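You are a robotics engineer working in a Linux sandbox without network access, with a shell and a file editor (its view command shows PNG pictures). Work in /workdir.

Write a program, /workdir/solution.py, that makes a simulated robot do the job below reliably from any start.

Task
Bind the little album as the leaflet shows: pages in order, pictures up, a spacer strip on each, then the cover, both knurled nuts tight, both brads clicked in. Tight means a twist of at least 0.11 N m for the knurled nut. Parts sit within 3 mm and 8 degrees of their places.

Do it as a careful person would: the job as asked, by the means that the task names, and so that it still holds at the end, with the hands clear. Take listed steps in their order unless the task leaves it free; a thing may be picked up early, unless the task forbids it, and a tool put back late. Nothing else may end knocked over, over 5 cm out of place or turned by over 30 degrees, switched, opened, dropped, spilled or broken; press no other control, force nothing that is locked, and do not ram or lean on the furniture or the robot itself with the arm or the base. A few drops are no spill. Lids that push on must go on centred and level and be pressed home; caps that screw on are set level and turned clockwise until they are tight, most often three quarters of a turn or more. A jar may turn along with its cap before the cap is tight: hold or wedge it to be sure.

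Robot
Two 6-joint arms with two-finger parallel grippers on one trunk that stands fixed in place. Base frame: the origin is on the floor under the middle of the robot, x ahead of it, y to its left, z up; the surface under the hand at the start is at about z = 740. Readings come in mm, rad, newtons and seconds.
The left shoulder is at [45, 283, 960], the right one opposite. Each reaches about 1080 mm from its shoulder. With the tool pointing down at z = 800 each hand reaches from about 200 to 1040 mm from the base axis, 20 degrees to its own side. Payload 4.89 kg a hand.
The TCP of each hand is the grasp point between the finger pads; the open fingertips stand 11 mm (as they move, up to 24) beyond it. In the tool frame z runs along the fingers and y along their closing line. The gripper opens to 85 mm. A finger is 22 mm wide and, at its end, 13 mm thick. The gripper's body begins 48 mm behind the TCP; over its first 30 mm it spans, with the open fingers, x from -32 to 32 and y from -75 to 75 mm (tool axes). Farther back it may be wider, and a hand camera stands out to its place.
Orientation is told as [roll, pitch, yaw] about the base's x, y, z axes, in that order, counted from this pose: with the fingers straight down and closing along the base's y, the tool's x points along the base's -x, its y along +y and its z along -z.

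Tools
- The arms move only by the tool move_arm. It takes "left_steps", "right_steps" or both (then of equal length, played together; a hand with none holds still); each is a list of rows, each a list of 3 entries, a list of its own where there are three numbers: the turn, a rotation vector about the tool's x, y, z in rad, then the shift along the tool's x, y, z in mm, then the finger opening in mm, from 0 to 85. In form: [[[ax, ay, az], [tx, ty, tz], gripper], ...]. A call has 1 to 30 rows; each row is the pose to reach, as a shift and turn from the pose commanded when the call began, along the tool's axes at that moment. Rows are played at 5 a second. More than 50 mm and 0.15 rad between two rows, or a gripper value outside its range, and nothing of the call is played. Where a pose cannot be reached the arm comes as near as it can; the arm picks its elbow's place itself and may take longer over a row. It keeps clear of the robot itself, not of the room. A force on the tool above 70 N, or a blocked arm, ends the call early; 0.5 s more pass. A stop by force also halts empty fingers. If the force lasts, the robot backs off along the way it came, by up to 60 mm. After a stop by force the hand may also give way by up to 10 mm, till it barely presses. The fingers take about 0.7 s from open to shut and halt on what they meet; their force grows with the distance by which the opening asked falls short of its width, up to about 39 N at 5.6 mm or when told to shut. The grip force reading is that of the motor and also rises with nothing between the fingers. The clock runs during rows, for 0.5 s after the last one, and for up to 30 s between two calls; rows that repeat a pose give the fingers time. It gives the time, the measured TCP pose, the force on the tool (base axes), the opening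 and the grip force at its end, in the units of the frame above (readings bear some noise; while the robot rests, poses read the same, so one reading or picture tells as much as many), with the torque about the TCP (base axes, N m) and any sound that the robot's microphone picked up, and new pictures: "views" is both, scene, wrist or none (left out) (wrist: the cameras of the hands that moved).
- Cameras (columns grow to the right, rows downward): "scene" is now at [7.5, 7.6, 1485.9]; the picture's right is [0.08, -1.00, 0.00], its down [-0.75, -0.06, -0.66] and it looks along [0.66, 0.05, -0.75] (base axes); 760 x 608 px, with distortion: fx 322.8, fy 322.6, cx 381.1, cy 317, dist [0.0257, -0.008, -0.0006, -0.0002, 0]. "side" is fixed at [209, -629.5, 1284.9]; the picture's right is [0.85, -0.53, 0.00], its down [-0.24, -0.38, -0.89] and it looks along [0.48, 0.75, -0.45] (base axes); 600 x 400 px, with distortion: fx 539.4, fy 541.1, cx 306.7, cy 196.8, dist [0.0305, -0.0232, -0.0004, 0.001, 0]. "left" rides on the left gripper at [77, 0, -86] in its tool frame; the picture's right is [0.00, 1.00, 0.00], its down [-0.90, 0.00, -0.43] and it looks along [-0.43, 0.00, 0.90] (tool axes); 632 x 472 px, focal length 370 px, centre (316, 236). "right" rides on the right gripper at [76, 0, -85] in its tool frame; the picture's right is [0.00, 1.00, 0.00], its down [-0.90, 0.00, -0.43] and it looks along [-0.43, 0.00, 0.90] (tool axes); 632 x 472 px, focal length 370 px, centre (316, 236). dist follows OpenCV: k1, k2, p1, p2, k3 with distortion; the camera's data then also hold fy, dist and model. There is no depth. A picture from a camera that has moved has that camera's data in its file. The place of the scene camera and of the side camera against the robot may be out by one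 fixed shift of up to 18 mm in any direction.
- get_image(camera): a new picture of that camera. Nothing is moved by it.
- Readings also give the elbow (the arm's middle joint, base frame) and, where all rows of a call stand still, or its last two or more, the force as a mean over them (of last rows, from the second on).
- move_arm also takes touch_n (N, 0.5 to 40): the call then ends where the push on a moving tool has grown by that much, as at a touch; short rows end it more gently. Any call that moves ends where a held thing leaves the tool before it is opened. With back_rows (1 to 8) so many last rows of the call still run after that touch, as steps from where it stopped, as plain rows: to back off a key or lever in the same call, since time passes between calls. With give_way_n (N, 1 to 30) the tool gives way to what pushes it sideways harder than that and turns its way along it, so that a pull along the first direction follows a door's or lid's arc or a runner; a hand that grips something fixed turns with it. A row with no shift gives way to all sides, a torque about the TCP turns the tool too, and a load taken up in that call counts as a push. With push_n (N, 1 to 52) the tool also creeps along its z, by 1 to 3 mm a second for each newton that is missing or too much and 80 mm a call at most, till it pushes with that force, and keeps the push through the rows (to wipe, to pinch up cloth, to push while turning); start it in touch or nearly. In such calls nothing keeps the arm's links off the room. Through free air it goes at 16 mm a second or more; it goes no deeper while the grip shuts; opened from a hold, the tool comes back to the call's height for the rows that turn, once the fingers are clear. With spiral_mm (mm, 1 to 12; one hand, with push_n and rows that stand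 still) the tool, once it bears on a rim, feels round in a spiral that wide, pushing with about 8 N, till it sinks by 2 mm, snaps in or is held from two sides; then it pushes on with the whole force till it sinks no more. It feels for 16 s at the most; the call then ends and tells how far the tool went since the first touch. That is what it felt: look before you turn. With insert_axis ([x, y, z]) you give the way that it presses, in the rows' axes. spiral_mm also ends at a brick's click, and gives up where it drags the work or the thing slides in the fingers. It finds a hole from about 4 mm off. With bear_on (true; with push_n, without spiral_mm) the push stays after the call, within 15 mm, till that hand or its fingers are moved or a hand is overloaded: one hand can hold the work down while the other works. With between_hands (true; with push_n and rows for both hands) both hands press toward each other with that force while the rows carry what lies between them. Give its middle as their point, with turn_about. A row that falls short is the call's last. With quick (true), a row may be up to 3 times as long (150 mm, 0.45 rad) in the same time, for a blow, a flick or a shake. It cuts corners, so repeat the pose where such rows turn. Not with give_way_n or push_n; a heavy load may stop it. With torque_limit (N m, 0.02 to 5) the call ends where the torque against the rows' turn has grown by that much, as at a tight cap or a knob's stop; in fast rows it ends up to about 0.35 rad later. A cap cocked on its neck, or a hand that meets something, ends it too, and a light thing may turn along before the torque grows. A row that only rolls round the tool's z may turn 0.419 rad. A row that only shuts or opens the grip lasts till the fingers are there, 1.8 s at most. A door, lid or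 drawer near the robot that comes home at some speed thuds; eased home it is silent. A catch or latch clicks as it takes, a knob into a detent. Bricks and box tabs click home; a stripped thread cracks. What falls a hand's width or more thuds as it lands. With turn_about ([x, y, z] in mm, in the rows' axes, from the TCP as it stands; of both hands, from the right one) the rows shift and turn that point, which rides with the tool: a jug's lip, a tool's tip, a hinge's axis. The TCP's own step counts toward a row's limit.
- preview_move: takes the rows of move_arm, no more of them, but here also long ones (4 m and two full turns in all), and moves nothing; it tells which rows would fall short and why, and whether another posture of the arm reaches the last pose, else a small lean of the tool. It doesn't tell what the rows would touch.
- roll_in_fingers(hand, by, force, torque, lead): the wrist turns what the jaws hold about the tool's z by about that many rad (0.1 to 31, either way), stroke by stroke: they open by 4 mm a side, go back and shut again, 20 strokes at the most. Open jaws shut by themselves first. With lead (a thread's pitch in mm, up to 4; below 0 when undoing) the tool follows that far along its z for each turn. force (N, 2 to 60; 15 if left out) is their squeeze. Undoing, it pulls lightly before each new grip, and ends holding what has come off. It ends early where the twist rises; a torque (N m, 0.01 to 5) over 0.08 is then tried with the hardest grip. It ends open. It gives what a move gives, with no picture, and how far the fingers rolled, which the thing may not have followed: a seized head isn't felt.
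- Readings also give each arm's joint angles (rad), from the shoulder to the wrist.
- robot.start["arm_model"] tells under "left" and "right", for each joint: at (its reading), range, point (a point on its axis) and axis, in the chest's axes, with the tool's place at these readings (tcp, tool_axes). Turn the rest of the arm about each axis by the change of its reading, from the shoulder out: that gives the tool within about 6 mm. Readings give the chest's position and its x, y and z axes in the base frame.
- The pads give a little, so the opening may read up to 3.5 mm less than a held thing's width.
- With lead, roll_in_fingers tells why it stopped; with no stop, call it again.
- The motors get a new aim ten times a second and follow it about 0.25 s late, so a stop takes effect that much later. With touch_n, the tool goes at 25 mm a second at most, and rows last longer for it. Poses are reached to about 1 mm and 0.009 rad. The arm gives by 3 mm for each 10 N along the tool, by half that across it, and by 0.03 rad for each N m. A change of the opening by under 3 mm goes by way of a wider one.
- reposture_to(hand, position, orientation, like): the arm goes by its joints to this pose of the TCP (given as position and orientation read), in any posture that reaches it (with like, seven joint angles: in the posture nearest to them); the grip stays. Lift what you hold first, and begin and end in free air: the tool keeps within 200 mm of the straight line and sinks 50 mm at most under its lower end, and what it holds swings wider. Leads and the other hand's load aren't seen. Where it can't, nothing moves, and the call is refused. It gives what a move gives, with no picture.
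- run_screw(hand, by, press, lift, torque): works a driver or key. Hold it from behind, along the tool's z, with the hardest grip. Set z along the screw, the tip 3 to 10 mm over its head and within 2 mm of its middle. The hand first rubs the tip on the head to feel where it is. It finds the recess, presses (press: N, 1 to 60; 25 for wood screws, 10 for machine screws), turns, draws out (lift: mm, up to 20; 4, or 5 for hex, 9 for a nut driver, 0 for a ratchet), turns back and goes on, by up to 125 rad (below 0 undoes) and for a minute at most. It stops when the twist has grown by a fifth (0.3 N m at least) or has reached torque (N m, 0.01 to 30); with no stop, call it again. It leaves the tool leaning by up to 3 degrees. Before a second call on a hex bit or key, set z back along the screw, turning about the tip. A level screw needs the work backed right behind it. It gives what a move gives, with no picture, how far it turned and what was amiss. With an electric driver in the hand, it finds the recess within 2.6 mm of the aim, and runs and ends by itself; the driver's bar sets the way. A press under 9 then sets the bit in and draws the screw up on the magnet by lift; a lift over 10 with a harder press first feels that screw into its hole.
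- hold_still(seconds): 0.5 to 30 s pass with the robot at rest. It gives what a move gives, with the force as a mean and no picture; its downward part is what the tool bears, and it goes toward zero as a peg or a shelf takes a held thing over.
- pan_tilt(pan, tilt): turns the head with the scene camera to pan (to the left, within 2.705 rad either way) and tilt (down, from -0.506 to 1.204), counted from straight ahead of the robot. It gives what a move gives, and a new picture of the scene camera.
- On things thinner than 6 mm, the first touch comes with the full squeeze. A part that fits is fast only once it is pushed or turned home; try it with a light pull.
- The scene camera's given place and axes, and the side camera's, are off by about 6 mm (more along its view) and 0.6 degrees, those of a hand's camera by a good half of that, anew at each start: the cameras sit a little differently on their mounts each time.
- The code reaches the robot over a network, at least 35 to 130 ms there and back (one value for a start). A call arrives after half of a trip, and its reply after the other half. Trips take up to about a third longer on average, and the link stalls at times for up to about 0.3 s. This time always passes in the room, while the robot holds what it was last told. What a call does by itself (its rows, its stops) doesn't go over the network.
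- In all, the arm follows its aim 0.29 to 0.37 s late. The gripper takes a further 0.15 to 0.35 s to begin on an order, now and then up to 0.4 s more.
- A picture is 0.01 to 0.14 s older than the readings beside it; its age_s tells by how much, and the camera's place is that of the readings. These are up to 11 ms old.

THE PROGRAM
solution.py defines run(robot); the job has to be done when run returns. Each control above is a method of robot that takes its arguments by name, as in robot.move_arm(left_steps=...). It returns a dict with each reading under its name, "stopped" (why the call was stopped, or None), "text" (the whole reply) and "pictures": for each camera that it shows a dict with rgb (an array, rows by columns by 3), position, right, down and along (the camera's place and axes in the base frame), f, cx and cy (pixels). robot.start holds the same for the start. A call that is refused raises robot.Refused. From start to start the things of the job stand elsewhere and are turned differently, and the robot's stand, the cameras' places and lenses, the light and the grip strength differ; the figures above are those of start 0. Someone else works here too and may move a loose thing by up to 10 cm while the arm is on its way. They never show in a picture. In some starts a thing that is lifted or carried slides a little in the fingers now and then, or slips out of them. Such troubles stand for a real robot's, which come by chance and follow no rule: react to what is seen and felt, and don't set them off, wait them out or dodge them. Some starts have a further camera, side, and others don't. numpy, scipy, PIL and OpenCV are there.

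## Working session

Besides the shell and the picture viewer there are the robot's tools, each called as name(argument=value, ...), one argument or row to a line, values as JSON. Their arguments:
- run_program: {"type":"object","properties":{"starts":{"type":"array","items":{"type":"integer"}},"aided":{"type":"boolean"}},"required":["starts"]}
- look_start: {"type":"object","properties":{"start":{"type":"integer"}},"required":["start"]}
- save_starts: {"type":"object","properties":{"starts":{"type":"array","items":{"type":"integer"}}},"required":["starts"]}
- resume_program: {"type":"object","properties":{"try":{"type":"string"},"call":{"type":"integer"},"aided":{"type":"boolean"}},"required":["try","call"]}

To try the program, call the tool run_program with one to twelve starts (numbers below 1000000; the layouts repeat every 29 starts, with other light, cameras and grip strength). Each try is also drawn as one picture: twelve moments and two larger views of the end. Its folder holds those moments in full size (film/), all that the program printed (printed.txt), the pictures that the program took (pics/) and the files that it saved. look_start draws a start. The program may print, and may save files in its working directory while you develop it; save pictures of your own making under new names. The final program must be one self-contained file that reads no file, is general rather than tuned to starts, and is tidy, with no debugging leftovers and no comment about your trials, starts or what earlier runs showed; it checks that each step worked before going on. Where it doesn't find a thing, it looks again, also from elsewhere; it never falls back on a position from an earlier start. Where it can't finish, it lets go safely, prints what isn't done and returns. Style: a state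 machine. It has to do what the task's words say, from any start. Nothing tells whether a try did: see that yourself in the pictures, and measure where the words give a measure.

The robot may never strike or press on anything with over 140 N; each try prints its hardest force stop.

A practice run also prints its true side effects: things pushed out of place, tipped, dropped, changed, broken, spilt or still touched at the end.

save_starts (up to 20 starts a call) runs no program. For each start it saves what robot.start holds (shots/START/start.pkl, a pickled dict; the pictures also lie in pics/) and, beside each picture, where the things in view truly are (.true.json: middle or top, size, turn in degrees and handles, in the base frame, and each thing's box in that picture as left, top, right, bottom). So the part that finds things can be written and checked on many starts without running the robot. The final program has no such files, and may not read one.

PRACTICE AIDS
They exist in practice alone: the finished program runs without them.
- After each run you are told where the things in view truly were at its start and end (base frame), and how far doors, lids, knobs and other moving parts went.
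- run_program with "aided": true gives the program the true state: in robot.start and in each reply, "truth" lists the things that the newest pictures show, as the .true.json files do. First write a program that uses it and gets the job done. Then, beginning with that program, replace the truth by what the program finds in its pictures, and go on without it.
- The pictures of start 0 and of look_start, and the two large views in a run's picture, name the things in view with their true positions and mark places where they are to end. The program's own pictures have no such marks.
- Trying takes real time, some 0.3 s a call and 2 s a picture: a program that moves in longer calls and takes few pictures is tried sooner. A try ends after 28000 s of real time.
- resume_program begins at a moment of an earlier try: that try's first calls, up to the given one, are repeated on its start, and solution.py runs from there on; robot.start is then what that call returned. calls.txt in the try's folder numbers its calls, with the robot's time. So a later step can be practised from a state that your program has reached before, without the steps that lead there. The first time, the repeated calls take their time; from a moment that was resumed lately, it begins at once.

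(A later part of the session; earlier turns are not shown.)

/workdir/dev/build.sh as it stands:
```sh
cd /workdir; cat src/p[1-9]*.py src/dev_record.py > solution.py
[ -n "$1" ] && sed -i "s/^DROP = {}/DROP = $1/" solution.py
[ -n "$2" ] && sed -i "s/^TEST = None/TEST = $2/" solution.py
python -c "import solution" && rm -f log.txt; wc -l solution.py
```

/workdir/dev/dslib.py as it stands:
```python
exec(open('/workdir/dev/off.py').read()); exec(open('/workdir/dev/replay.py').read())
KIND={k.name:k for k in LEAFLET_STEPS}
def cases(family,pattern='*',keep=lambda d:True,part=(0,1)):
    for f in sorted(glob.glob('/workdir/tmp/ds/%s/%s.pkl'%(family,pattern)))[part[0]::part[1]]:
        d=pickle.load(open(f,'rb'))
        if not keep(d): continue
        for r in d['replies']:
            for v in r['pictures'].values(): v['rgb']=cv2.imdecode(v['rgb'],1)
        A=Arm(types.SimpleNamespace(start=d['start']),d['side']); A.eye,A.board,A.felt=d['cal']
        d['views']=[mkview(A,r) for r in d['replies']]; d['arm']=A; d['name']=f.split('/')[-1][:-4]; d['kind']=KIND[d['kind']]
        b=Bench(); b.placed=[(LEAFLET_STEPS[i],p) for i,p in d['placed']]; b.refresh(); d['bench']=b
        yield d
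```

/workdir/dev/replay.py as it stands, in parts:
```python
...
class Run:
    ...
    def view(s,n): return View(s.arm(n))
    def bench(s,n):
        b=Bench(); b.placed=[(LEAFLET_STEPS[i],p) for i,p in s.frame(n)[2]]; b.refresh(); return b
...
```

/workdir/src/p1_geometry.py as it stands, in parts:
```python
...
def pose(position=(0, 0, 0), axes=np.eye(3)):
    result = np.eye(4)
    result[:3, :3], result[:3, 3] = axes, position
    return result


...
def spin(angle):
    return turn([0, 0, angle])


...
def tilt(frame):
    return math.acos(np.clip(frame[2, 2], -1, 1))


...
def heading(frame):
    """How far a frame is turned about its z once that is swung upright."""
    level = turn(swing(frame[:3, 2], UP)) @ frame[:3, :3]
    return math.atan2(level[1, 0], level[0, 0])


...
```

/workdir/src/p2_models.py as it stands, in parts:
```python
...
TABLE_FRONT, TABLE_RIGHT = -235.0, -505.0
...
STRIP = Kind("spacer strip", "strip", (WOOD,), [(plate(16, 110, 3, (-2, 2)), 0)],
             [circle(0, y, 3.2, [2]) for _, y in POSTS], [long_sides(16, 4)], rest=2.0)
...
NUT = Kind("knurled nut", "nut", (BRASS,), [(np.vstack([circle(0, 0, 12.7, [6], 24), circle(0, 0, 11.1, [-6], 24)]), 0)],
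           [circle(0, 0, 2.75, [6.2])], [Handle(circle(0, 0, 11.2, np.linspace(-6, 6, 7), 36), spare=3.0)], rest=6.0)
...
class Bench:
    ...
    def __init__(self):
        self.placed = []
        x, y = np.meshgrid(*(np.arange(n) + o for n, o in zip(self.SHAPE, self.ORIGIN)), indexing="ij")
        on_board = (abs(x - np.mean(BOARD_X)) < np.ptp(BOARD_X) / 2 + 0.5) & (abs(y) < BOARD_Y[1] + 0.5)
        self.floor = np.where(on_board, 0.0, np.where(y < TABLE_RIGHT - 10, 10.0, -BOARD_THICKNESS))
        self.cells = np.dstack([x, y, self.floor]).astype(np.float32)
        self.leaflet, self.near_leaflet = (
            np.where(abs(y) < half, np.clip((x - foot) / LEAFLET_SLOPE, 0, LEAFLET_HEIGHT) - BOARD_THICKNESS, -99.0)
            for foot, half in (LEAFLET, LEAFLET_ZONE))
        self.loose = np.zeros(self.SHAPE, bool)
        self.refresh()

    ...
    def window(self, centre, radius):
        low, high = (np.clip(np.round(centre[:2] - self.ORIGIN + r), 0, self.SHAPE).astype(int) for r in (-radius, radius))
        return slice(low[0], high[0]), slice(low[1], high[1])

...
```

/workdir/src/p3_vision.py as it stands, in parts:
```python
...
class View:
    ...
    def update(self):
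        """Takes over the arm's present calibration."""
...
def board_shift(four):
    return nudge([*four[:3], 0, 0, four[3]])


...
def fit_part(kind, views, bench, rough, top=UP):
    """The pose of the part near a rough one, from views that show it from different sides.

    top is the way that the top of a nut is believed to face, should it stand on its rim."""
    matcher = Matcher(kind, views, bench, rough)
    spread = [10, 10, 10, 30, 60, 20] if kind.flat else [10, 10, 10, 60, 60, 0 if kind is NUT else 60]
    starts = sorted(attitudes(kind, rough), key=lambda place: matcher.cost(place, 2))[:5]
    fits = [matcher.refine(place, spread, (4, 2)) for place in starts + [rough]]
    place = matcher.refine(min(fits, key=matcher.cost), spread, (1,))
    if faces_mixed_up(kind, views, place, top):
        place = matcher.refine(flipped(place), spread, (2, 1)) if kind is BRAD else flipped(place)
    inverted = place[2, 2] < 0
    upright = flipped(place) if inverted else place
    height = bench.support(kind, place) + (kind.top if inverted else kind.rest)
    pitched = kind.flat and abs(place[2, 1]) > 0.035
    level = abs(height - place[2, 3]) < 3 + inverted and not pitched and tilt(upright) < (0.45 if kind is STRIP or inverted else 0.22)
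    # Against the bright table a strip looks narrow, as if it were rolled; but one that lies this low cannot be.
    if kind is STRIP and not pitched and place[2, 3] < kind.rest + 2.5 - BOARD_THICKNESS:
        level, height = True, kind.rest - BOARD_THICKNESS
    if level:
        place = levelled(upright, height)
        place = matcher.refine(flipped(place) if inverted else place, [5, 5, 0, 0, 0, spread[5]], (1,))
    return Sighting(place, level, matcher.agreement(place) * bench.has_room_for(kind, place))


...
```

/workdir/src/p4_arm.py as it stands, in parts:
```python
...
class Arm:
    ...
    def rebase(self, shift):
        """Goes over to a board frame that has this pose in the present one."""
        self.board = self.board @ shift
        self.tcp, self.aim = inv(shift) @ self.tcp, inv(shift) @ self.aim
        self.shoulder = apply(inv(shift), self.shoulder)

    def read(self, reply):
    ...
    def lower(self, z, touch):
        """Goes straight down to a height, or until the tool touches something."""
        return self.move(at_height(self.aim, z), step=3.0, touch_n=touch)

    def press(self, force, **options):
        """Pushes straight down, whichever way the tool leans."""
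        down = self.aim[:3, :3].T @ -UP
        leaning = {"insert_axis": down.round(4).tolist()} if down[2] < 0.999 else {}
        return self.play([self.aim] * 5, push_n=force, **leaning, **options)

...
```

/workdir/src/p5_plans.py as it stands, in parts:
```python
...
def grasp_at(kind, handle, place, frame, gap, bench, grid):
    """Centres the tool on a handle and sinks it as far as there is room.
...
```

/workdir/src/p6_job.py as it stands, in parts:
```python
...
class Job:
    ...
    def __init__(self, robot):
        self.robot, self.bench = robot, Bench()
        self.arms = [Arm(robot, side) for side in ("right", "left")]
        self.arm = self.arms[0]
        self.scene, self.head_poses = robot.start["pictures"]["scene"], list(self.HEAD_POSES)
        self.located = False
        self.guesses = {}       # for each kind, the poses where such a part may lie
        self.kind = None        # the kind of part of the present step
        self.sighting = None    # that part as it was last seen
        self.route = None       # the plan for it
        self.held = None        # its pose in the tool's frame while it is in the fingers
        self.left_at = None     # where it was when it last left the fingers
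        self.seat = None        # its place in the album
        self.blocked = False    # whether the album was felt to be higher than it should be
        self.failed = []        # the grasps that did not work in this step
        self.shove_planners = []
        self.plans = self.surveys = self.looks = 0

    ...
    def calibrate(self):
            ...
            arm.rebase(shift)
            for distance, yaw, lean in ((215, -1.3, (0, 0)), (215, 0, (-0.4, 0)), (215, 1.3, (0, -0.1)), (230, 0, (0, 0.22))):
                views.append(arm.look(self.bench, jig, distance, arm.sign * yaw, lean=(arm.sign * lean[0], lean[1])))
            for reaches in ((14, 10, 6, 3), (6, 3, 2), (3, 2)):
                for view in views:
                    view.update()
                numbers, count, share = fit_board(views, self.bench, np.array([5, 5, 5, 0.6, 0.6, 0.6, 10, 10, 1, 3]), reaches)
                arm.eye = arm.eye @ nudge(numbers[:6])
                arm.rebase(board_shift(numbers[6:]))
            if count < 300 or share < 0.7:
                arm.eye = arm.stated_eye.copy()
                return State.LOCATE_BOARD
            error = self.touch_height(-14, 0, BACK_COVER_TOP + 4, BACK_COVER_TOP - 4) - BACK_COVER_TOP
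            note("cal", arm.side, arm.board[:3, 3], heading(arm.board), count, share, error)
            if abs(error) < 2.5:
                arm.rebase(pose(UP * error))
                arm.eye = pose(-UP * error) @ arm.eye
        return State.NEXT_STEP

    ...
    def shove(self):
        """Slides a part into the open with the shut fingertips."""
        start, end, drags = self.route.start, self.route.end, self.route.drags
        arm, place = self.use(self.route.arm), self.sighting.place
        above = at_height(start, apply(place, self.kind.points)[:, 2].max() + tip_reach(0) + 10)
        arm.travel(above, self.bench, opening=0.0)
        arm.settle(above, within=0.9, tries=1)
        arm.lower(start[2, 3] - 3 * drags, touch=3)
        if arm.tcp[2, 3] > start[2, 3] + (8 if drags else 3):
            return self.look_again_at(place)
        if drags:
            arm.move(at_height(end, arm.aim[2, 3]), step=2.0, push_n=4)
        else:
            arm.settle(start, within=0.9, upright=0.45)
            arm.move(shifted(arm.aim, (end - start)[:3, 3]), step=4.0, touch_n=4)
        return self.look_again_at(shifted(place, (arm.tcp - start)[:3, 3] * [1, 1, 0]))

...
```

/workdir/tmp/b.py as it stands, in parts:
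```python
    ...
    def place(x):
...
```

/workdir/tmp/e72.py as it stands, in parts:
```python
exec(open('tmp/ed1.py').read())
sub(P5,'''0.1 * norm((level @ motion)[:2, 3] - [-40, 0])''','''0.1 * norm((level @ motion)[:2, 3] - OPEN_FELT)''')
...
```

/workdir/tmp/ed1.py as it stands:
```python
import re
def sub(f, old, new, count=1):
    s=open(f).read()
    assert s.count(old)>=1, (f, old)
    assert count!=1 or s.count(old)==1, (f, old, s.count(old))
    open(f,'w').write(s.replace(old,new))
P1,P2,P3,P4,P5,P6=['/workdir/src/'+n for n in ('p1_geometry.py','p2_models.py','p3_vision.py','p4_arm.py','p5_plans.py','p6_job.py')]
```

```bash
cd /workdir; cat src/p4_arm.py src/p5_plans.py
```

```text
# ---------------------------------------------------------------------------
# The arms
# ---------------------------------------------------------------------------

NOTHING = np.zeros((0, 3))


class Stuck(Exception):
    """The job cannot go on."""


class Arm:
    """One arm: its readings, its reach and its moves, all in the board's frame."""

    SIDE_OFFSET, WRIST_OFFSET, WRIST_TO_TCP = 133.3, 99.7, 242.0
    LONGEST, TWIST_RANGE, MOST_ACROSS = 806.0, 2.85, 190.0
    LOOKING_OPENING = 28.0

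    def __init__(self, robot, side):
        self.robot, self.side = robot, side
        self.sign = 1 if side == "left" else -1
        start = robot.start
        self.shoulder = np.add(start["chest position"], start["arm_model"][side]["point"][0])
        self.board = np.eye(4)
        self.read(start)
        self.aim = self.tcp.copy()
        self.opening = min(self.width, 85.0)
        self.holds = False      # whether something has been between the fingers since they last shut
        picture = start["pictures"][side]
        self.stated_eye = inv(self.tcp) @ pose(picture["position"], camera_axes(picture))
        self.eye = self.stated_eye.copy()
        self.felt = np.zeros(2, np.float32)

    def rebase(self, shift):
        """Goes over to a board frame that has this pose in the present one."""
        self.board = self.board @ shift
        self.tcp, self.aim = inv(shift) @ self.tcp, inv(shift) @ self.aim
        self.shoulder = apply(inv(shift), self.shoulder)

    def read(self, reply):
        self.reply = reply
        angles = Rotation.from_euler("xyz", reply[self.side + "_orientation"])
        self.tcp = inv(self.board) @ pose(reply[self.side + "_position"], angles.as_matrix() @ DOWN_AXES)
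        self.width = reply[self.side + "_grip_width"]
        self.grip_force = reply[self.side + "_grip_force"]
        self.force = np.array(reply[self.side + "_wrist_force"])
        self.torque = np.array(reply[self.side + "_wrist_torque"])

    def free_yaw(self, frame):
        """The tool's yaw at this place with the last joint in the middle of its range."""
        wrist = frame[:3, 3] - self.WRIST_TO_TCP * frame[:3, 2] - self.shoulder
        offset = math.asin(self.SIDE_OFFSET / max(norm(wrist[:2]), 200))
        return math.atan2(wrist[1], wrist[0]) + self.sign * offset

    def twist(self, frame):
        """How far the last joint is from the middle of its range."""
        return wrap(hand_angles(frame)[0] - self.free_yaw(frame))

    def reaches(self, frame):
        yaw = self.free_yaw(frame)
        across = np.array([-math.sin(yaw), math.cos(yaw), 0])
        wrist = (frame[:3, 3] - self.WRIST_TO_TCP * frame[:3, 2] + self.sign * self.SIDE_OFFSET * across
                 - self.WRIST_OFFSET * unit(np.cross(frame[:3, 2], across)))
        return (250 < norm(wrist - self.shoulder) < self.LONGEST and self.sign * frame[1, 3] > -self.MOST_ACROSS
                and abs(self.twist(frame)) < self.TWIST_RANGE - 0.3)

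    def reaches_down(self, x, y, z=90):
        frame = pose([x, y, z], hand_axes(0))
        return self.reaches(pose(frame[:3, 3], hand_axes(self.free_yaw(frame))))

    def path(self, start, end, step):
        """Poses from start to end; the yaw goes the way that keeps the last joint in range."""
        first, last = (np.r_[frame[:3, 3], self.free_yaw(frame) + self.twist(frame), hand_angles(frame)[1:]]
                       for frame in (start, end))
        change = last - first
        turns = max((abs(change[3]) + 0.5 * norm(change[4:])) / 0.14, norm(change[3:]) / 0.135)
        count = math.ceil(max(norm(change[:3]) / step, turns, 1))
        between = [first + change * k / count for k in range(1, count + 1)]
        return [pose(numbers[:3], hand_axes(*numbers[3:])) for numbers in between]

    def play(self, frames, views=None, **options):
        """Moves through these poses, one for each row. Returns why it stopped, if it did."""
        if len(frames) > 30:
            return self.play(frames[:25], **options) or self.follow(frames[25:], views=views, **options)
        rows, vector = [], np.zeros(3)
        for frame in frames:
            step = inv(self.aim) @ frame
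            short = turn_vector(step)
            vector = min((short, short - 2 * math.pi * unit(short)), key=lambda choice: norm(choice - vector))
            rows.append([vector.round(5).tolist(), step[:3, 3].round(3).tolist(), float(self.opening)])
        self.read(self.robot.move_arm(**{self.side + "_steps": rows}, **options, **({"views": views} if views else {})))
        stopped = self.reply["stopped"] or ""
        self.holds &= self.width > self.opening + 1.0 and "left the tool" not in stopped
        if "lies on the row" in stopped:
            way = unit(frames[-1][:3, 3] - self.aim[:3, 3])
            self.aim = shifted(self.aim, way * np.dot(self.tcp[:3, 3] - self.aim[:3, 3], way))
        elif stopped or "push_n" in options:
            self.aim = self.tcp.copy()
        else:
            self.aim = frames[-1]
        if norm(self.force) < 3:
            lag = np.clip(self.aim[:3, 3] - self.tcp[:3, 3], -0.7, 0.7)
            slack = np.clip(turn_vector(self.aim[:3, :3] @ self.tcp[:3, :3].T), -0.004, 0.004)
            self.aim = pose(self.tcp[:3, 3] + lag, turn(slack) @ self.tcp[:3, :3])
        return stopped

    def follow(self, frames, **options):
        """Plays poses that were planned from somewhere near the present one."""
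        return self.play(self.path(self.aim, frames[0], 48.0) + frames[1:], **options)

    def move(self, frame, step=40.0, rest=0, **options):
        return self.play(self.path(self.aim, frame, step) + [frame] * rest, **options)

    def rise(self, distance, step=15.0, **options):
        return self.move(shifted(self.aim, UP * distance), step, **options)

    def lower(self, z, touch):
        """Goes straight down to a height, or until the tool touches something."""
        return self.move(at_height(self.aim, z), step=3.0, touch_n=touch)

    def press(self, force, **options):
        """Pushes straight down, whichever way the tool leans."""
        down = self.aim[:3, :3].T @ -UP
        leaning = {"insert_axis": down.round(4).tolist()} if down[2] < 0.999 else {}
        return self.play([self.aim] * 5, push_n=force, **leaning, **options)

    def roll(self, angle, step=0.4, lead=0.0, **options):
        """Turns the tool about its own z, clockwise seen from above, following a thread of that lead."""
        angles = np.linspace(0, angle, math.ceil(abs(angle) / step) + 1)[1:]
        return self.play([self.aim @ pose([0, 0, lead * a / (2 * math.pi)], spin(a)) for a in angles], **options)

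    def grip(self, opening):
        self.opening, self.holds = opening, opening < self.opening
        self.play([self.aim])

    def settle(self, frame, within=0.55, upright=0.9, tries=2):
        """Takes out what is left between the measured pose and the wanted one."""
        for _ in range(tries):
            miss = frame[:3, 3] - self.tcp[:3, 3]
            slack = turn_vector(frame[:3, :3] @ self.tcp[:3, :3].T)
            if norm(miss[:2]) < within and abs(miss[2]) < upright and norm(slack) < 0.008:
                break
            if self.move(pose(self.aim[:3, 3] + 0.8 * miss, turn(0.5 * slack) @ self.aim[:3, :3]), rest=1):
                break

    def travel(self, target, bench, load=NOTHING, opening=None, **options):
        """Moves to the target over whatever is in the way; the fingers go to a new opening once they are clear.

        load is the points of a held part, in the tool's frame."""
        opening = self.opening if opening is None else opening
        points = np.vstack([hand_points(self.opening), hand_points(opening), load])
        frames = [self.aim] + self.path(self.aim, target, 40.0)
        floors = np.array([bench.safe_height(frame, points) for frame in frames])
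        floors[1:-1] = np.maximum(floors[1:-1], np.maximum(floors[:-2], floors[2:]))
        rows = np.arange(len(frames))
        heights = (floors - 25 * abs(rows - rows[:, None])).max(axis=1)
        frames = [at_height(frame, max(z, frame[2, 3])) for frame, z in zip(frames, heights)]
        if frames[0][2, 3] > self.aim[2, 3] + 1:
            stopped = self.rise(frames[0][2, 3] - self.aim[2, 3])
            if stopped:
                return stopped
        self.opening = opening
        if frames[-1][2, 3] > target[2, 3] + 0.1:
            frames += frames[-1:] + self.path(frames[-1], target, 15.0)
        return self.follow(frames[1:] + [target], **options)

    def park(self, bench):
        spot = pose([-200, self.sign * 440, 220], hand_axes(0))
        if norm(self.tcp[:3, 3] - spot[:3, 3]) > 20:
            self.travel(spot, bench)

    def viewpoint(self, target, distance, yaw, aside=0.0, lean=(0.0, 0.0)):
        """A pose in reach from which the camera sees the target ahead of the fingers, as nearly as it can."""
        outward = unit((target - self.shoulder)[:2])
        in_tool = self.eye[:3, 3] + distance * np.array([-0.22, 0, 0.975]) + [0, aside, 0]
        for extra in np.arange(0, 1.6, 0.05):
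            more, back = min(extra, 0.8), 400 * max(extra - 0.8, 0)
            axes = hand_axes(yaw, lean[0] + more * outward[1], lean[1] - more * outward[0])
            frame = pose(target - axes @ in_tool - back * np.r_[outward, 0], axes)
            if self.reaches(shifted(frame, 15 * UP)):
                return frame
        raise Stuck("a spot that has to be looked at is out of reach")

    def look(self, bench, *viewpoint, **options):
        frame = self.viewpoint(*viewpoint, **options)
        frame = at_height(frame, max(frame[2, 3], bench.safe_height(frame, hand_points(self.LOOKING_OPENING))))
        self.travel(frame, bench, opening=self.LOOKING_OPENING, views="wrist")
        return View(self)


# ---------------------------------------------------------------------------
# Planning how to take a part and where to put it
# ---------------------------------------------------------------------------

STEEPEST_LEAN, WIDEST = 0.8, 85.0
OPEN_FELT = (-10, -300)
LEAN_AT_ALBUM = {"page": 0.22, "strip": 0.22, "nut": 0.02, "brad": 0.45}
MOST_OFF_MIDDLE = {"page": 24, "strip": 24, "nut": 1, "brad": 6}


@dataclass
class Grasp:
    """The tool's pose on a part, the part's width between the pads and the opening to come down with."""
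    arm: Arm
    handle: Handle
    frame: np.ndarray
    width: float
    opening: float
    cost: float


@dataclass
class Plan:
    """A grasp and the pose to bring the part to: its seat, or a clear spot to take it from again."""
    grasp: Grasp
    goal: np.ndarray
    to_seat: bool


@dataclass
class Shove:
    """The way of the shut fingers as they slide a part: dragging it by its top, or pushing it from behind."""
    arm: Arm
    start: np.ndarray
    end: np.ndarray
    drags: bool


def lean_of(frame):
    return math.pi - tilt(frame)


def closing_axes(kind, handle, place):
    """Directions along which the fingers may shut on a part, each with a cost."""
    if kind.flat:
        own, level = place[:3, handle.axis], unit(np.cross(place[:3, 1], UP))
        axes = [(level, 0.0)] if kind is STRIP else [(own, 1.5 * handle.raised + 4 * handle.axis)]
        if kind is not STRIP and not handle.raised and abs(own[2]) > 0.06:
            axes += [(unit(own + level), 8.0), (level, 10.0)]
        return [(side * axis, cost) for axis, cost in axes for side in (-1, 1)]
    count = 12 if kind is BRAD else 24
    axes = [(place[:3, :3] @ spin(k * 2 * math.pi / count)[0], 2.0 * (kind is BRAD and k % 2)) for k in range(count)]
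    if abs(place[2, 2]) < 0.98:
        axes += [(side * unit(np.cross(place[:3, 2], UP)), 3.0 * (kind is BRAD)) for side in (-1, 1)]
    return [(axis, cost + 4 * abs(axis[2])) for axis, cost in axes if abs(axis[2]) < 0.38]


def approaches(kind, handle, place):
    """The tool's axes for each way of coming down on a part, with a cost."""
    for across, cost in closing_axes(kind, handle, place):
        down = unit(across * across[2] - UP)
        upright = np.c_[np.cross(across, down), across, down]
        if kind.flat:
            along = place[:3, 1 - handle.axis] @ upright
            square = math.atan(-along[2] / along[0])
            leans = square + np.array([0, -0.1, 0.1, -0.2, 0.2, -0.35, 0.35, -0.55, 0.55])
        else:
            normal = -place[:3, 2] @ upright
            square = math.atan2(normal[0], normal[2])
            leans = np.r_[square + np.array([0, -0.2, 0.2, -0.4, 0.4]), [-0.75, -0.4, 0, 0.4, 0.75] if abs(square) > 0.2 else []]
        for lean in leans:
            axes = upright @ turn([0, lean, 0])
            if lean_of(axes) < STEEPEST_LEAN:
                yield axes, cost + (12 if kind.flat else 5) * min(abs(lean - square), 0.6) + 0.5 * abs(lean)


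def grasp_at(kind, handle, place, frame, gap, bench, grid):
    """Centres the tool on a handle and sinks it as far as there is room.

    Returns its pose, the handle's width and how far the pads reach over their contacts, or None."""
    skin = apply(inv(frame) @ place, handle.skin)
    between = abs(skin[:, 0]) < 10.5
    skin, foot = skin[between], skin[between & (handle.skin[:, 2] == handle.skin[:, 2].min())]
    if len(skin) < 6 or (handle.raised and len(foot) < 12):
        return None
    low, high = skin[:, 1].min(), skin[:, 1].max()
    width, deepest = high - low, (foot[:, 2].min() if handle.raised else skin[:, 2].max()) - handle.spare
    if not kind.flat and width < 17:
        return None
    frame = frame @ pose([0, (low + high) / 2, deepest - tip_reach(width - 2 * (not kind.flat))])
    points = hand_points(min(width + 2 * gap, WIDEST), width)
    back = max(0.0, 0.2 - bench.clearances(grid, frame, points).min()) / -frame[2, 2]
    frame = frame @ pose([0, 0, -back])
    overlap = deepest - back - max(skin[abs(skin[:, 1] - side) < 0.5, 2].min() for side in (low, high))
    least = 4.0 if not kind.flat else 1.2 if kind is STRIP and abs(place[2, 0]) > 0.3 else 2.7
    if overlap < least or bench.clearances(grid, frame, points).min() < 0.1:
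        return None
    return frame, width, overlap


def alike(frame, other):
    return norm(frame[:3, 3] - other[:3, 3]) < 9 and abs(frame[:3, 1] @ other[:3, 1]) > 0.9 and frame[:3, 2] @ other[:3, 2] > 0.97


def grasps(kind, place, arms, bench, grid, failed=()):
    """The ways to take a part that leave the hand clear of a height map, the best first."""
    found = []
    offsets = [0, -7, 7, -14, 14, -21, 21, -30, 30, -40, 40] if kind.flat else [0, -5, 5]
    ways = [(handle, *approach) for handle in kind.handles for approach in approaches(kind, handle, place)]
    for (handle, axes, cost), offset in itertools.product(ways, offsets):
        middle = apply(place, handle.skin.mean(axis=0) * kind.flat)
        for gap in (6.0, 3.0):
            fit = grasp_at(kind, handle, place, pose(middle + offset * axes[:, 0], axes), gap, bench, grid)
            if fit:
                frame, width, overlap = fit
                opening = min(width + 2 * gap, WIDEST)
                wider = np.vstack([hand_points(opening + 5) + [dx, 0, 0] for dx in (-3, 3)])
                total = (cost + abs(offset) * (0.1 if kind.flat else 0.6) + 0.5 * (6 - gap)
                         + (4 * max(0.0, 3.7 - overlap) if kind.flat else max(0.0, 7 - overlap))
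                         + 3 * (bench.clearances(grid, frame, wider).min() < -1)
                         + 6 * sum(alike(frame, old) for old in failed))
                found += [Grasp(arm, handle, frame, width, opening, total + effort(arm, arm.aim, frame))
                          for arm in arms if arm.reaches(shifted(frame, 30 * UP))]
                break
    return sorted(found, key=lambda grasp: grasp.cost)


def effort(arm, start, end):
    return norm(end[:3, 3] - start[:3, 3]) / 300 + 0.3 * abs(arm.twist(end) - arm.twist(start))


def release_lift(bench, grid, frame, width):
    """How far above a pose the hand has to stop so that it can open."""
    return max(0.0, 0.5 - bench.clearances(grid, frame, hand_points(width + 8, width + 2)).min())


def can_seat(kind, grasp, held, seat, bench, grid):
    """Whether a part that lies like this in the fingers can be brought to a seat and let go there."""
    frame = seat @ inv(held)
    hover = shifted(frame, UP * (POST_TOP + 8 + kind.rest - seat[2, 3]))
    return (lean_of(frame) < LEAN_AT_ALBUM[kind.family] and abs(held[0, 3]) < MOST_OFF_MIDDLE[kind.family]
            and (kind is BRAD or abs(held[1, 2]) < 0.03) and grasp.arm.reaches(hover)
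            and release_lift(bench, grid, frame, grasp.width) < (8 if kind.flat else 0.1))


def plan_to_seat(kind, sighting, options, bench, grid):
    """Straight to the album, which needs a part whose lie in the fingers can be trusted."""
    if not sighting.level and kind in (STRIP, NUT):
        return None
    pairs = [(grasp, inv(grasp.frame) @ sighting.place, seat) for grasp in options[:300] for seat in bench.seats(kind)]
    for grasp, held, seat in sorted(pairs, key=lambda pair: pair[0].cost + effort(pair[0].arm, pair[0].frame, pair[2] @ inv(pair[1]))):
        if can_seat(kind, grasp, held, seat, bench, grid):
            return Plan(grasp, seat, True)
    return None


def righted(kind, held, yaw):
    """The tool's axes that bring a held part as near to level as leaning about the closing line can."""
    if kind.flat:
        along = held[:3, np.argmax(abs(held[0, :2]))]
        lean = math.atan(along[2] / along[0])
    else:
        lean = math.atan2(held[0, 2], -held[2, 2])
    return hand_axes(yaw) @ turn([0, np.clip(lean, -0.75, 0.75), 0])


def clear_spots(kind, near, arms, bench):
    """Spots on the felt, in reach of an arm that can work at the album, the handiest first, and the room around them."""
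    room = cv2.distanceTransform(np.uint8((bench.cautious == 0) & (bench.floor == 0)), cv2.DIST_L2, 5)
    seat = bench.seats(kind)[0][:3, 3]
    placers = [arm for arm in arms if arm.reaches_down(*seat[:2], 130)] or [min(arms, key=lambda arm: norm(arm.shoulder - seat))]
    spots = corners(np.arange(-170, 91, 10), np.arange(-330, 331, 10), [0])
    space = bench.lookup(room, spots)
    costs = norm(spots - near[:3, 3], axis=1) + 0.5 * norm(spots, axis=1) - 5 * np.minimum(space, 50)
    enough = kind.skin[:, 0].max() + (10 if kind.family == "page" else 22)
    return [spots[k] for k in np.argsort(costs) if space[k] > enough
            and any(arm.reaches_down(spots[k, 0] + 15, spots[k, 1]) for arm in placers)], room


def aside_goal(kind, arm, held, width, spots, room, bench):
    """The pose in which to let go of a held part at one of these spots, or None."""
    for spot, change in itertools.product(spots, np.array([0, 1, -1, 2, -2, 3, -3]) * math.pi / 6):
        axes = righted(kind, held, hand_angles(arm.aim)[0] + change)
        goal = pose(spot, axes @ held[:3, :3])
        points = apply(goal, kind.points)
        if bench.lookup(room, points).min() > 7:
            goal = shifted(goal, -UP * points[:, 2].min())
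            frame = goal @ inv(held)
            lift = release_lift(bench, bench.cautious, frame, width)
            if arm.reaches(shifted(frame, 40 * UP)) and lift < 8:
                return shifted(goal, UP * lift)
    return None


def plan_aside(kind, sighting, options, arms, bench):
    """To a clear spot, where the part comes to lie level and in reach."""
    def cost(grasp):
        held = inv(grasp.frame) @ sighting.place
        return grasp.cost + (0 if kind.flat else 12 * max(0.0, tilt(righted(kind, held, 0) @ held[:3, :3]) - 0.3))

    spots, room = clear_spots(kind, sighting.place, arms, bench)
    for grasp in sorted(options, key=cost)[:12]:
        goal = aside_goal(kind, grasp.arm, inv(grasp.frame) @ sighting.place, grasp.width, spots[:150], room, bench)
        if goal is not None:
            return Plan(grasp, goal, False)
    return None


def sliding(frame, place, motion):
    """The poses that a frame goes through as it rides on a part that slides by a motion, told in the part's level frame."""
    level = pose(place[:3, 3], spin(heading(place)))
    shares = np.linspace(0, 1, math.ceil(norm(motion[:3, 3]) / 5) + 3)
    return [level @ pose(share * motion[:3, 3], spin(share * heading(motion))) @ inv(level) @ frame for share in shares]


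def can_slide(kind, place, motion, bench, grid):
    """Whether a part stays on the table and meets nothing on its way but what it lies against already."""
    way = sliding(place, place, motion)
    blocked = np.array([bench.clearances(grid, step, kind.skin * [0.7, 0.95, 0.5]) < -1 for step in way])
    return way[-1][0, 3] > TABLE_FRONT + (7 if kind.flat else 25) and not (blocked & ~blocked[0]).any()


def room_for_shove(way, bench, grid):
    return min(bench.clearances(grid, frame, SHUT_HAND).min() for frame in way)


def shove_along(way, arms, drags):
    arm = next((arm for arm in arms if all(arm.reaches(shifted(frame, 30 * UP)) for frame in (way[0], way[-1]))), None)
    return arm and Shove(arm, way[0], way[-1], drags)


def plan_drag(kind, place, arms, bench, grid):
    """Drags a flat part that is hemmed in or too far to where it can be taken."""
    def cost(motion):
        extra = norm(motion[:3, 3]) - 30
        return max(extra, -4 * extra) + 60 * abs(heading(motion)) + 0.1 * norm((level @ motion)[:2, 3] - OPEN_FELT)

    def can_be_taken(end):
        for yaw, offset in itertools.product((-math.pi / 2, math.pi / 2), (0, -20, 20, -40, 40)):
            start = pose(end[:3, 3] + offset * end[:3, 1], hand_axes(heading(end) + yaw))
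            fit = grasp_at(kind, kind.handles[0], end, start, 4.5, bench, grid)
            if fit and any(arm.reaches(shifted(fit[0], 50 * UP)) for arm in arms):
                return True
        return False

    level = pose(place[:3, 3], spin(heading(place)))
    motions = [pose(length * spin(way)[0], spin(angle)) for length in (5, 10, 20, 30, 45, 60)
               for way in np.arange(8) * math.pi / 4 for angle in (0, -0.1, 0.1, -0.4, 0.4)]
    for motion in sorted(motions, key=cost) if kind.flat else ():
        if not can_slide(kind, place, motion, bench, grid) or not can_be_taken(level @ motion):
            continue
        for along, lean, aside, side in itertools.product((0, -25, 25), (0, 0.3, 0.5), (0, -4, 4, -8, 8), (-1, 1)):
            axes = hand_axes(heading(level) + (side + (lean > 0)) * math.pi / 2) @ turn([0, lean, 0])
            contact = [11 * np.sign(-axes[2, 0]) if lean else 0, 0, tip_reach(0)]
            way = sliding(pose(apply(level, [aside, along, kind.rest]) - axes @ contact, axes), place, motion)
            route = shove_along(way, arms, drags=True)
            if route and room_for_shove(way, bench, grid) > 1:
                return route
    return None


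def plan_push(kind, place, arms, bench, grid):
    """Pushes a part that is hemmed in along a free lane to where it can be taken."""
    def from_behind(lane, motion):
        body = apply(inv(lane) @ place, kind.points)
        for quarter, lean, aside in itertools.product((0, 2, 1, -1), (0, 0.12, 0.25), (0, -4, 4, -8, 8, -12, 12)):
            ahead = body[abs(body[:, 1] - aside) < (9 if quarter % 2 else 6)]
            if len(ahead) > 0.1 * len(body):
                rear = ahead[ahead[:, 0] < ahead[:, 0].min() + 8]
                tip = apply(lane, [rear[:, 0].min() - 16, aside, rear[:, 2].min()])
                start = pose(tip, hand_axes(heading(lane) + quarter * math.pi / 2, 0, -lean)) @ pose(-tip_reach(0) * UP)
                lift = max(0.0, 1.3 - room_for_shove(sliding(start, place, motion), bench, grid))
                route = shove_along(sliding(shifted(start, lift * UP), place, motion), arms, drags=False)
                if route and lift < np.ptp(rear[:, 2]) - (1.8 if kind.flat else 6):
                    return route
        return None

    ways = np.r_[heading(place) + np.arange(4 * kind.flat) * math.pi / 2, np.arange(8) * math.pi / 4]
    for length, way in itertools.product((35, 50, 20, 70, 90), ways):
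        along = spin(way - heading(place))[:, 0]
        if can_slide(kind, place, pose(length * along), bench, grid):
            route = from_behind(pose([*place[:2, 3], 0], spin(way)), pose((length + 5) * along))
            if route and grasps(kind, shifted(place, length * spin(way)[:, 0]), arms, bench, grid):
                return route
    return None
```

```bash
cd /workdir; cat src/dev_record.py; cat dev/odd.sh; cat dev/replay.py; cat tmp/t9.py
```

```text
# ---- development only: record the calls
import pickle, builtins, time as _time, traceback
DROP = {}
_logf = open('log.txt', 'w')
def print(*a):
    t = ' '.join(str(x) for x in a); _logf.write(t + '\n'); _logf.flush()
    if t.startswith(('Stopped', 'Not done', 'The album')): builtins.print(t)
np.set_printoptions(suppress=True, linewidth=200, precision=2)
def _fmt(x):
    if isinstance(x, (float, np.floating)): return '%.3f' % x
    if isinstance(x, Sighting): return 'at %s yaw %.2f tilt %.2f level %s agr %.2f' % (x.place[:3, 3], heading(x.place), tilt(x.place), x.level, x.agreement)
    if isinstance(x, Plan):
        g = x.grasp; return '%s at %s ang %s w %.1f open %.1f cost %.1f -> %s %s yaw %.2f tilt %.2f' % (g.arm.side + ' PHOTO' * g.handle.raised, g.frame[:3, 3], hand_angles(g.frame), g.width, g.opening, g.cost, 'seat' if x.to_seat else 'ASIDE', x.goal[:3, 3], heading(x.goal), tilt(x.goal))
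    return x
def note(*a): print(' *', *[_fmt(x) for x in a])
def _wrap_state(name):
    f = getattr(Job, name)
    def g(self):
        self.robot.step = len(self.bench.placed); self.robot.family = self.kind and self.kind.family; self.robot.tag = name; print(name.upper(), self.kind.name if self.kind else '', '#%d' % len(self.robot.calls))
        self.robot.frames.append((len(self.robot.calls), [(a.side, a.eye, a.board, a.felt) for a in self.arms], [(LEAFLET_STEPS.index(k), p) for k, p in self.bench.placed], self.held, self.sighting))
        try: return f(self)
        except Exception: print(traceback.format_exc()); raise
    setattr(Job, name, g)
for _s in State:
    if _s is not State.END: _wrap_state(_s.name.lower())
class Recorder:
    def __init__(s, robot):
        s._r = robot; s.start = robot.start; s.Refused = robot.Refused; s.calls = []; s.tag = ''; s.frames = []; s.drops = {}; s.step = 0; s.family = ''; s.rng = np.random.default_rng(int(robot.start['pictures']['scene']['rgb'].sum()))
        s.calls.append(('start', {}, s._pack(robot.start), ''))
    def _pack(s, r):
        r = dict(r)
        r['pictures'] = {k: {**v, 'rgb': cv2.imencode('.png', v['rgb'])[1]} for k, v in (r.get('pictures') or {}).items()}
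        return r
    def __getattr__(s, name):
        f = getattr(s._r, name)
        def call(**kw):
            side = 'left' if 'left_steps' in kw else 'right'; drop = False
            if name == 'move_arm' and s.tag == 'carry' and 'views' in kw and s.drops.get(s.step, 0) < 1 and s.rng.random() < DROP.get(s.family, 0):
                rows = kw[side + '_steps']; k = int(s.rng.integers(max(0, len(rows) - 4), max(1, len(rows)))); drop = True; s.drops[s.step] = 1
                g = rows[0][2]; kw = dict(kw); kw[side + '_steps'] = [[a, b, g if i < k - 1 else min(85.0, g + 22)] for i, (a, b, _) in enumerate(rows[:k + 2])]
            r = f(**kw)
            if drop: r = dict(r); r['stopped'] = 'the held thing left the tool'; r['text'] += '\nforced: the held thing left the tool'
            s.calls.append((name, kw, s._pack(r), s.tag))
            side = 'left' if 'left_steps' in kw else 'right'
            if name == 'move_arm':
                rows = kw[side + '_steps']
                print('   #%d t%.0f %s n%d g%.0f' % (len(s.calls) - 1, r['time_s'], side[0], len(rows), rows[-1][2]), {k: v for k, v in kw.items() if 'steps' not in k} or '',
                      r[side + '_position'], r[side + '_orientation'], 'w', r[side + '_grip_width'], r[side + '_grip_force'], 'F', r[side + '_wrist_force'], 'Tz', r[side + '_wrist_torque'][2],
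                      [l[:110] for l in r['text'].split('\n') if not l.startswith(('left', 'right', 'chest', 'head', 'time', 'truth'))] or '')
            return r
        return call
TEST = None
if TEST:
    LEAFLET_STEPS[:] = TEST
    _plan = Job.plan
    def _skip(self):
        self.bench.placed.append((self.kind, pose([0, 0, 10]))); return State.NEXT_STEP
    Job.plan = _skip
_finish = Job.finish
def _measure(self):
    for x, y in POSTS if MEASURE else ():
        post = pose([x, y, COVER_TOP + 4.5 + tip_reach(22)], hand_axes(0)); arm = self.use_arm_for(x, y)
        arm.travel(shifted(post, 20 * UP), self.bench, opening=31.0); arm.lower(post[2, 3], touch=3); arm.settle(post)
        def truth():
            return [t.get('yaw') for t in arm.reply.get('truth') or [] if t['name'] in ('knurled nut', 'front cover')]
        arm.play([arm.aim] * 8, views='wrist'); zero = arm.torque[2]; rows = [truth()]
        arm.grip(14.0)
        for k in range(14):
            arm.play([arm.aim @ pose(axes=spin(0.03))] * 6, views='wrist' if k % 3 == 1 else None)
            rows.append((round(heading(arm.tcp @ pose(axes=DOWN_AXES)), 3), round(arm.torque[2] - zero, 2), truth() if k % 3 == 1 else ''))
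            if abs(arm.torque[2] - zero) > 0.26: break
        note('measure', rows); arm.grip(31.0)
    return _finish(self)
MEASURE = False
Job.finish = _measure
_run = run
def run(robot):
    rec = Recorder(robot); t = _time.process_time()
    try:
        _run(rec)
    except Exception:
        print(traceback.format_exc()); builtins.print(traceback.format_exc()[-600:])
    finally:
        print('cpu', _time.process_time() - t)
        for k in range(0, len(rec.calls), 200): pickle.dump(rec.calls[k:k + 200], open('calls%d.pkl' % (k // 200), 'wb'))
        pickle.dump([(n, a, p, h, None if g is None else g.place) for n, a, p, h, g in rec.frames], open('frames.pkl', 'wb'))
cd /workdir; python dev/brief.py "$@" | sed 's/([^)]*)//g' | grep -v ": F \(SURVEY F \)\?\(~0\.[0-9]* \)\?P C \(St @*K\|Th @*Ti K\|Cl @*<snap#[0-9]*> K\) *\(B[-0-9.,]* *\)\?$" | grep -v "^LOC CAL $" | cut -c1-250
# exec after dev/off.py: rebuild the views of a recorded run
class Run:
    def __init__(s, name):
        s.dir='/workdir/runs/'+name; s.C=load(s.dir); s.F=pickle.load(open(s.dir+'/frames.pkl','rb'))
    def frame(s, n):
        return [f for f in s.F if f[0]<=n][-1]
    def arm(s, n, side=None):
        name,kw,r,tag=s.C[n]; side=side or ('left' if 'left_steps' in kw else 'right')
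        A=Arm(types.SimpleNamespace(start=s.C[0][2]),side)
        for sd,eye,board,felt in s.frame(n)[1]:
            if sd==side: A.eye=eye; A.rebase(board); A.felt=felt
        A.read(r); A.aim=A.tcp.copy()
        return A
    def view(s,n): return View(s.arm(n))
    def bench(s,n):
        b=Bench(); b.placed=[(LEAFLET_STEPS[i],p) for i,p in s.frame(n)[2]]; b.refresh(); return b
def evid(v,kind,bench,place,size=300):
    layers,w=v.evidence(kind,bench)
    im=np.dstack([layers[...,0]*w, (1-w)*0.4+layers[...,0]*w, layers[...,0]*w])*255
    old=v.image; v.image=im; o=overlay(v,kind,place,size=size); v.image=old
    return o
# planner on the true layouts
exec(open('/workdir/dev/off.py').read())
import json
KIND={k.name:k for k in LEAFLET_STEPS}
for s in [int(a) for a in sys.argv[1:]] or range(29):
    st=pickle.load(open(f'shots/{s}/start.pkl','rb')); T={}
    for f in glob.glob(f'shots/{s}/pics/*.true.json'):
        for t in json.load(open(f))['things']:
            if t['name'] in KIND: T[t['name'],tuple(t['centre'])]=t
    B=np.array([t for t in T.values() if t['name']=='purple page'][0]['centre'])+[32,-152,-12.]
    arms=[Arm(types.SimpleNamespace(start=st),x) for x in('right','left')]
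    for a in arms: a.rebase(pose(B))
    bench=Bench(); parts=[]
    for t in T.values():
        k=KIND[t['name']]; P=pose(np.array(t['centre'])-B,spin(math.radians(t['yaw']+90)))
        if t['tilt']<2: P[2,3]=bench.support(k,P)+k.rest
        parts.append([k,P,t['tilt']])
    out=[]; t0=time.time()
    for k in LEAFLET_STEPS:
        p=min([p for p in parts if p[0] is k],key=lambda p:norm(p[1][:2,3])); parts=[q for q in parts if q is not p]
        m=np.zeros(bench.SHAPE,np.uint8)
        for q in parts: cv2.fillConvexPoly(m,cv2.convexHull(np.round(apply(q[1],q[0].points)[:,1::-1]-bench.ORIGIN[::-1]).astype(np.int32)),1)
        bench.loose=cv2.dilate(m,np.ones((3,3)))>0; bench.refresh(); P=p[1]; txt=''
        if p[2]>=2: txt='~'; P[2,3]=bench.support(k,P)+k.rest
        if True:
          for it in range(4):
            for a in arms: a.aim=pose([-200,a.sign*440,220],hand_axes(0))
            a=arms[int(P[1,3]>70)]; a.aim=a.viewpoint(P[:3,3],210,0)
            S=Sighting(P,p[2]<2 or it>0,1); R=None
            for grid in(bench.cautious,bench.fixed):
                o=grasps(k,P,arms,bench,grid); R=plan_to_seat(k,S,o,bench,grid) or plan_aside(k,S,o,arms,bench)
                if R: break
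                R=plan_drag(k,P,arms,bench,grid) or plan_push(k,P,arms,bench,grid)
                if R: break
                txt+='!'
            if R is None: txt+='NONE%s'%P[:2,3]; break
            if isinstance(R,Shove): P2=R.end@inv(R.start)@P; txt+=('drag' if R.drags else 'push')+'%s>'%np.round(P2[:2,3]-P[:2,3]); P=P2; continue
            g=R.grasp; h=inv(g.frame)@P
            txt+=g.arm.side[0].upper()+('o%.0f'%h[0,3] if abs(h[0,3])>1 and not lean_of(g.frame)>0.01 else '')+('l%.1f'%lean_of(g.frame) if lean_of(g.frame)>0.01 else '')+('n' if g.opening-g.width<8 else '')+('p' if k is BRAD and g.width>20 else '')
            if R.to_seat: break
            txt+='>%d,%d>'%tuple(R.goal[:2,3]); P=levelled(R.goal,k.rest)
        out.append(k.name[0 if k.flat else -3]+':'+txt)
        bench.placed.append((k,R.goal if isinstance(R,Plan) and R.to_seat else bench.seats(k)[0]))
    print(s,B[:2],' '.join(out),'%.0fs'%(time.time()-t0),flush=True)
```

```bash
cd /workdir; rm -rf dev/bak5; cp -r src dev/bak5; cat > tmp/e80.py <<'EOF'
exec(open('tmp/ed1.py').read())
sub(P6,'''        arm = self.arm
        for _ in range(3):
            arm.lower(z, touch=4)
            if arm.tcp[2, 3] < z + slack or not arm.holds:
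                break
            arm.press(force, spiral_mm=3)
''','''        arm = self.arm
        for feeling in [{}] + [{"spiral_mm": 3}] * 3:
            arm.lower(z, touch=4)
            if arm.tcp[2, 3] < z + slack or not arm.holds:
                break
            arm.press(force, **feeling)
''')
sub(P6,'''                arm.rebase(board_shift(numbers[6:]))
            view.update()
''','''                arm.rebase(board_shift(numbers[6:]))
            self.bench.table_front -= numbers[6]
            view.update()
''')
sub(P6,"step=2.0, push_n=4","step=2.5, push_n=4")
sub(P2,'''        self.placed = []
''','''        self.placed, self.table_front = [], TABLE_FRONT
''')
sub(P5,'''    return way[-1][0, 3] > TABLE_FRONT + (7 if kind.flat else 25) and not (blocked & ~blocked[0]).any()
''','''    brink = min(bench.table_front + (12 if kind.flat else 25), place[0, 3] - 0.5)
    return way[-1][0, 3] > brink and not (blocked & ~blocked[0]).any()
''')
sub(P5,"grasp_at(kind, kind.handles[0], end, start, 4.5, bench, grid)","grasp_at(kind, kind.handles[0], end, start, 6.0, bench, grid)")
sub(P5,'''               for way in np.arange(8) * math.pi / 4 for angle in (0, -0.1, 0.1, -0.4, 0.4)]
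''','''               for way in np.arange(8) * math.pi / 4 for angle in (0, -0.1, 0.1, -0.4, 0.4)]
    motions += [pose(length * spin(way + heading(place))[0]) for length in range(90, 600, 40) for way in np.arange(4) * math.pi / 2]
''')
sub(P3,'''    level = abs(height - place[2, 3]) < 3 + inverted and not pitched and tilt(upright) < (0.45 if kind is STRIP or inverted else 0.22)
''','''    nothing_to_lean_on = kind is NUT and np.ptp(bench.fixed[bench.window(place[:3, 3], 17)]) == 0
    most_tilt = 0.45 if kind is STRIP or inverted or nothing_to_lean_on else 0.22
    level = abs(height - place[2, 3]) < 3 + inverted and not pitched and tilt(upright) < most_tilt
''')
EOF
python tmp/e80.py && sh dev/build.sh && timeout 550 python tmp/t9.py 4 9 12 19; cat tmp/t70.py | head -40
```

```text
1920 solution.py
4 [633. -95.] r:L s:~R>80,-50>R y:L s:drag[   0. -330.]>Rl0.1>-150,-270>R b:L s:R g:L s:~R>-140,-280>R p:L s:~R>50,-310>R f:L n:R n:R r:R r:R 32s
9 [733.   5.] r:L s:R y:L s:R b:L s:Ro21 g:L s:drag[ 22. -20.]>Ro21 p:L s:drag[-20. -23.]>R f:L n:R n:R r:R r:R 30s
12 [683. -45.] r:Lo7 s:R y:L s:Ro-7 b:L s:drag[-10. -28.]>Rl0.1n g:L s:R p:L s:R f:L n:R n:R r:Ro-5 r:R 23s
19 [783. -45.] r:L s:~R>-140,-50>R y:L s:Ro-7 b:L s:R g:L s:Ro-7 p:L s:Rn f:L n:R n:R r:R r:~R 24s
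exec(open('dev/dslib.py').read())
import os
for fam,pat in (('strip','028_start67_02[7-9]*'),('strip','028_start69_0328*')):
  for d in list(cases(fam,pat))[:2]:
    k=d['kind']; b=d['bench']
    s=sight(k,d['views'],b,d['centre'],UP,0.55)
    if s is None: continue
    R=Run(d['run']); arms=[R.arm(d['ns'][1],x) for x in ('right','left')]
    b.note_loose(d['views'],d['centre'],110,but=(k,s.place))
    print(d['name'],s.place[:3,3],'yaw %.2f tilt %.2f agr %.2f'%(heading(s.place),tilt(s.place),s.agreement))
    for grid in (b.cautious,b.fixed):
      t0=time.time(); g=grasps(k,s.place,arms,b,grid); t1=time.time()
      out=[]
      for f in (plan_drag,plan_push):
        r=f(k,s.place,arms,b,grid); out.append(r and (r.arm.side,r.start[:3,3]-[0,0,tip_reach(0)],hand_angles(r.start),(r.end-r.start)[:2,3]))
      print('  ',len(g),'%.1fs %.1fs'%(t1-t0,time.time()-t1)); print('    ',out)
```

```bash
cd /workdir; cat tmp/t33.py; cat dev/par.sh; cat dev/off.py; ls tmp/ds/nut | wc -l; ls runs | tail -20
```

```text
# sight() on recorded cases: python tmp/t33.py family part parts [pattern] [all]
exec(open('dev/dslib.py').read())
pat=sys.argv[4] if len(sys.argv)>4 else '*'; ALL=len(sys.argv)>5
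for d in cases(sys.argv[1],pat,part=(int(sys.argv[2]),int(sys.argv[3]))):
    t0=time.time(); k=d['kind']
    s=sight(k,d['views'],d['bench'],d['centre'],UP,0.55)
    off=norm((d['true']-d['centre'])[:2]) if d['true'] is not None else 999
    if s is None:
        if off<110: print(d['name'],k.name,'NONE true',d['true'],d['tilt'],'off %.0f'%off,flush=True)
        continue
    err=apply(s.place,[0,0,-2*(k is BRAD)])-(d['true'] if d['true'] is not None else 0); tl=math.degrees(tilt(s.place))
    dt=abs(tl-(d['tilt'] or 0)); 
    if k is STRIP: dt=min(dt,abs(180-tl-(d['tilt'] or 0)))
    ok=s.agreement>(0.7 if s.level else 0.62)
    if ALL or not ok and off<110 or ok and (norm(err[:2])>1.8 or abs(err[2])>3 or dt>12):
        print(d['name'],k.name,'ok' if ok else 'REJ','true',d['true'],d['tilt'],'off %.0f'%off,'seen tilt %.0f'%tl,int(s.level),'err',err,'agr %.2f'%s.agreement,'%.1fs'%(time.time()-t0),flush=True)
export OMP_NUM_THREADS=1 OPENBLAS_NUM_THREADS=1; s=$1; f=$2; shift 2
python $s $f 0 2 "$@" > tmp/o0 2>&1 & python $s $f 1 2 "$@" > tmp/o1 2>&1; wait; sort tmp/o0 tmp/o1
import sys,glob,time,pickle,types
sys.path.insert(0,'/workdir/dev')
from rec import *
exec(''.join(open(f).read() for f in sorted(glob.glob('/workdir/src/p[1-9]*.py'))))
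np.set_printoptions(suppress=True,linewidth=200,precision=2)
def mkview(arm,r): arm.read(r); return View(arm)
def truths(C):
    known={}
    for n,kw,r,tag in C:
        for t in r.get('truth') or []: known[t['name']]=t
    return np.array(known['purple page']['centre'])+[32,-152,-12.]
def overlay(v,kind,place,crop=True,size=300):
    im=cv2.resize(np.clip(v.image,0,255).astype(np.uint8),None,fx=3,fy=3,interpolation=cv2.INTER_CUBIC)
    for p in [p for p,_ in kind.solids]+kind.marks:
        cv2.polylines(im,[cv2.convexHull(np.round((v.project(apply(place,p))*3+1)*16).astype(np.int32))],True,(0,255,0),1,cv2.LINE_AA,4)
    if not crop: return im
    uv=v.project(apply(place,np.vstack([p for p,_ in kind.solids])))*3; c=(uv.min(0)+uv.max(0))/2; h=(uv.max(0)-uv.min(0)).max()/2+40
    return cv2.resize(cv2.getRectSubPix(im,(int(2*h),)*2,tuple(c)),(size,size),interpolation=cv2.INTER_AREA)
def dataset(fam):
    D=pickle.load(open(f'/workdir/tmp/data_{fam}.pkl','rb'))
    for d in D:
        A=Arm(types.SimpleNamespace(start=d['start']),d['side']); A.eye,A.board,A.felt=d['cal']
        d['views']=[mkview(A,r) for r in d['replies']]
    return D
def cropat(v,im,c,r,size=200):
    uv=v.project(c); h=int(r*v.focal/norm(c-v.camera[:3,3]))
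    return cv2.resize(cv2.getRectSubPix(im,(2*h,2*h),tuple(uv)),(size,size),interpolation=cv2.INTER_NEAREST)
298
028_start67
028_start69
028_start70
028_start73
028_start86
029_start9
030_start62
030_start63
030_start64
030_start67
030_start70
030_start76
030_start77
030_start83
031_start33
031_start38
031_start47
031_start59
031_start62
031_start67
```

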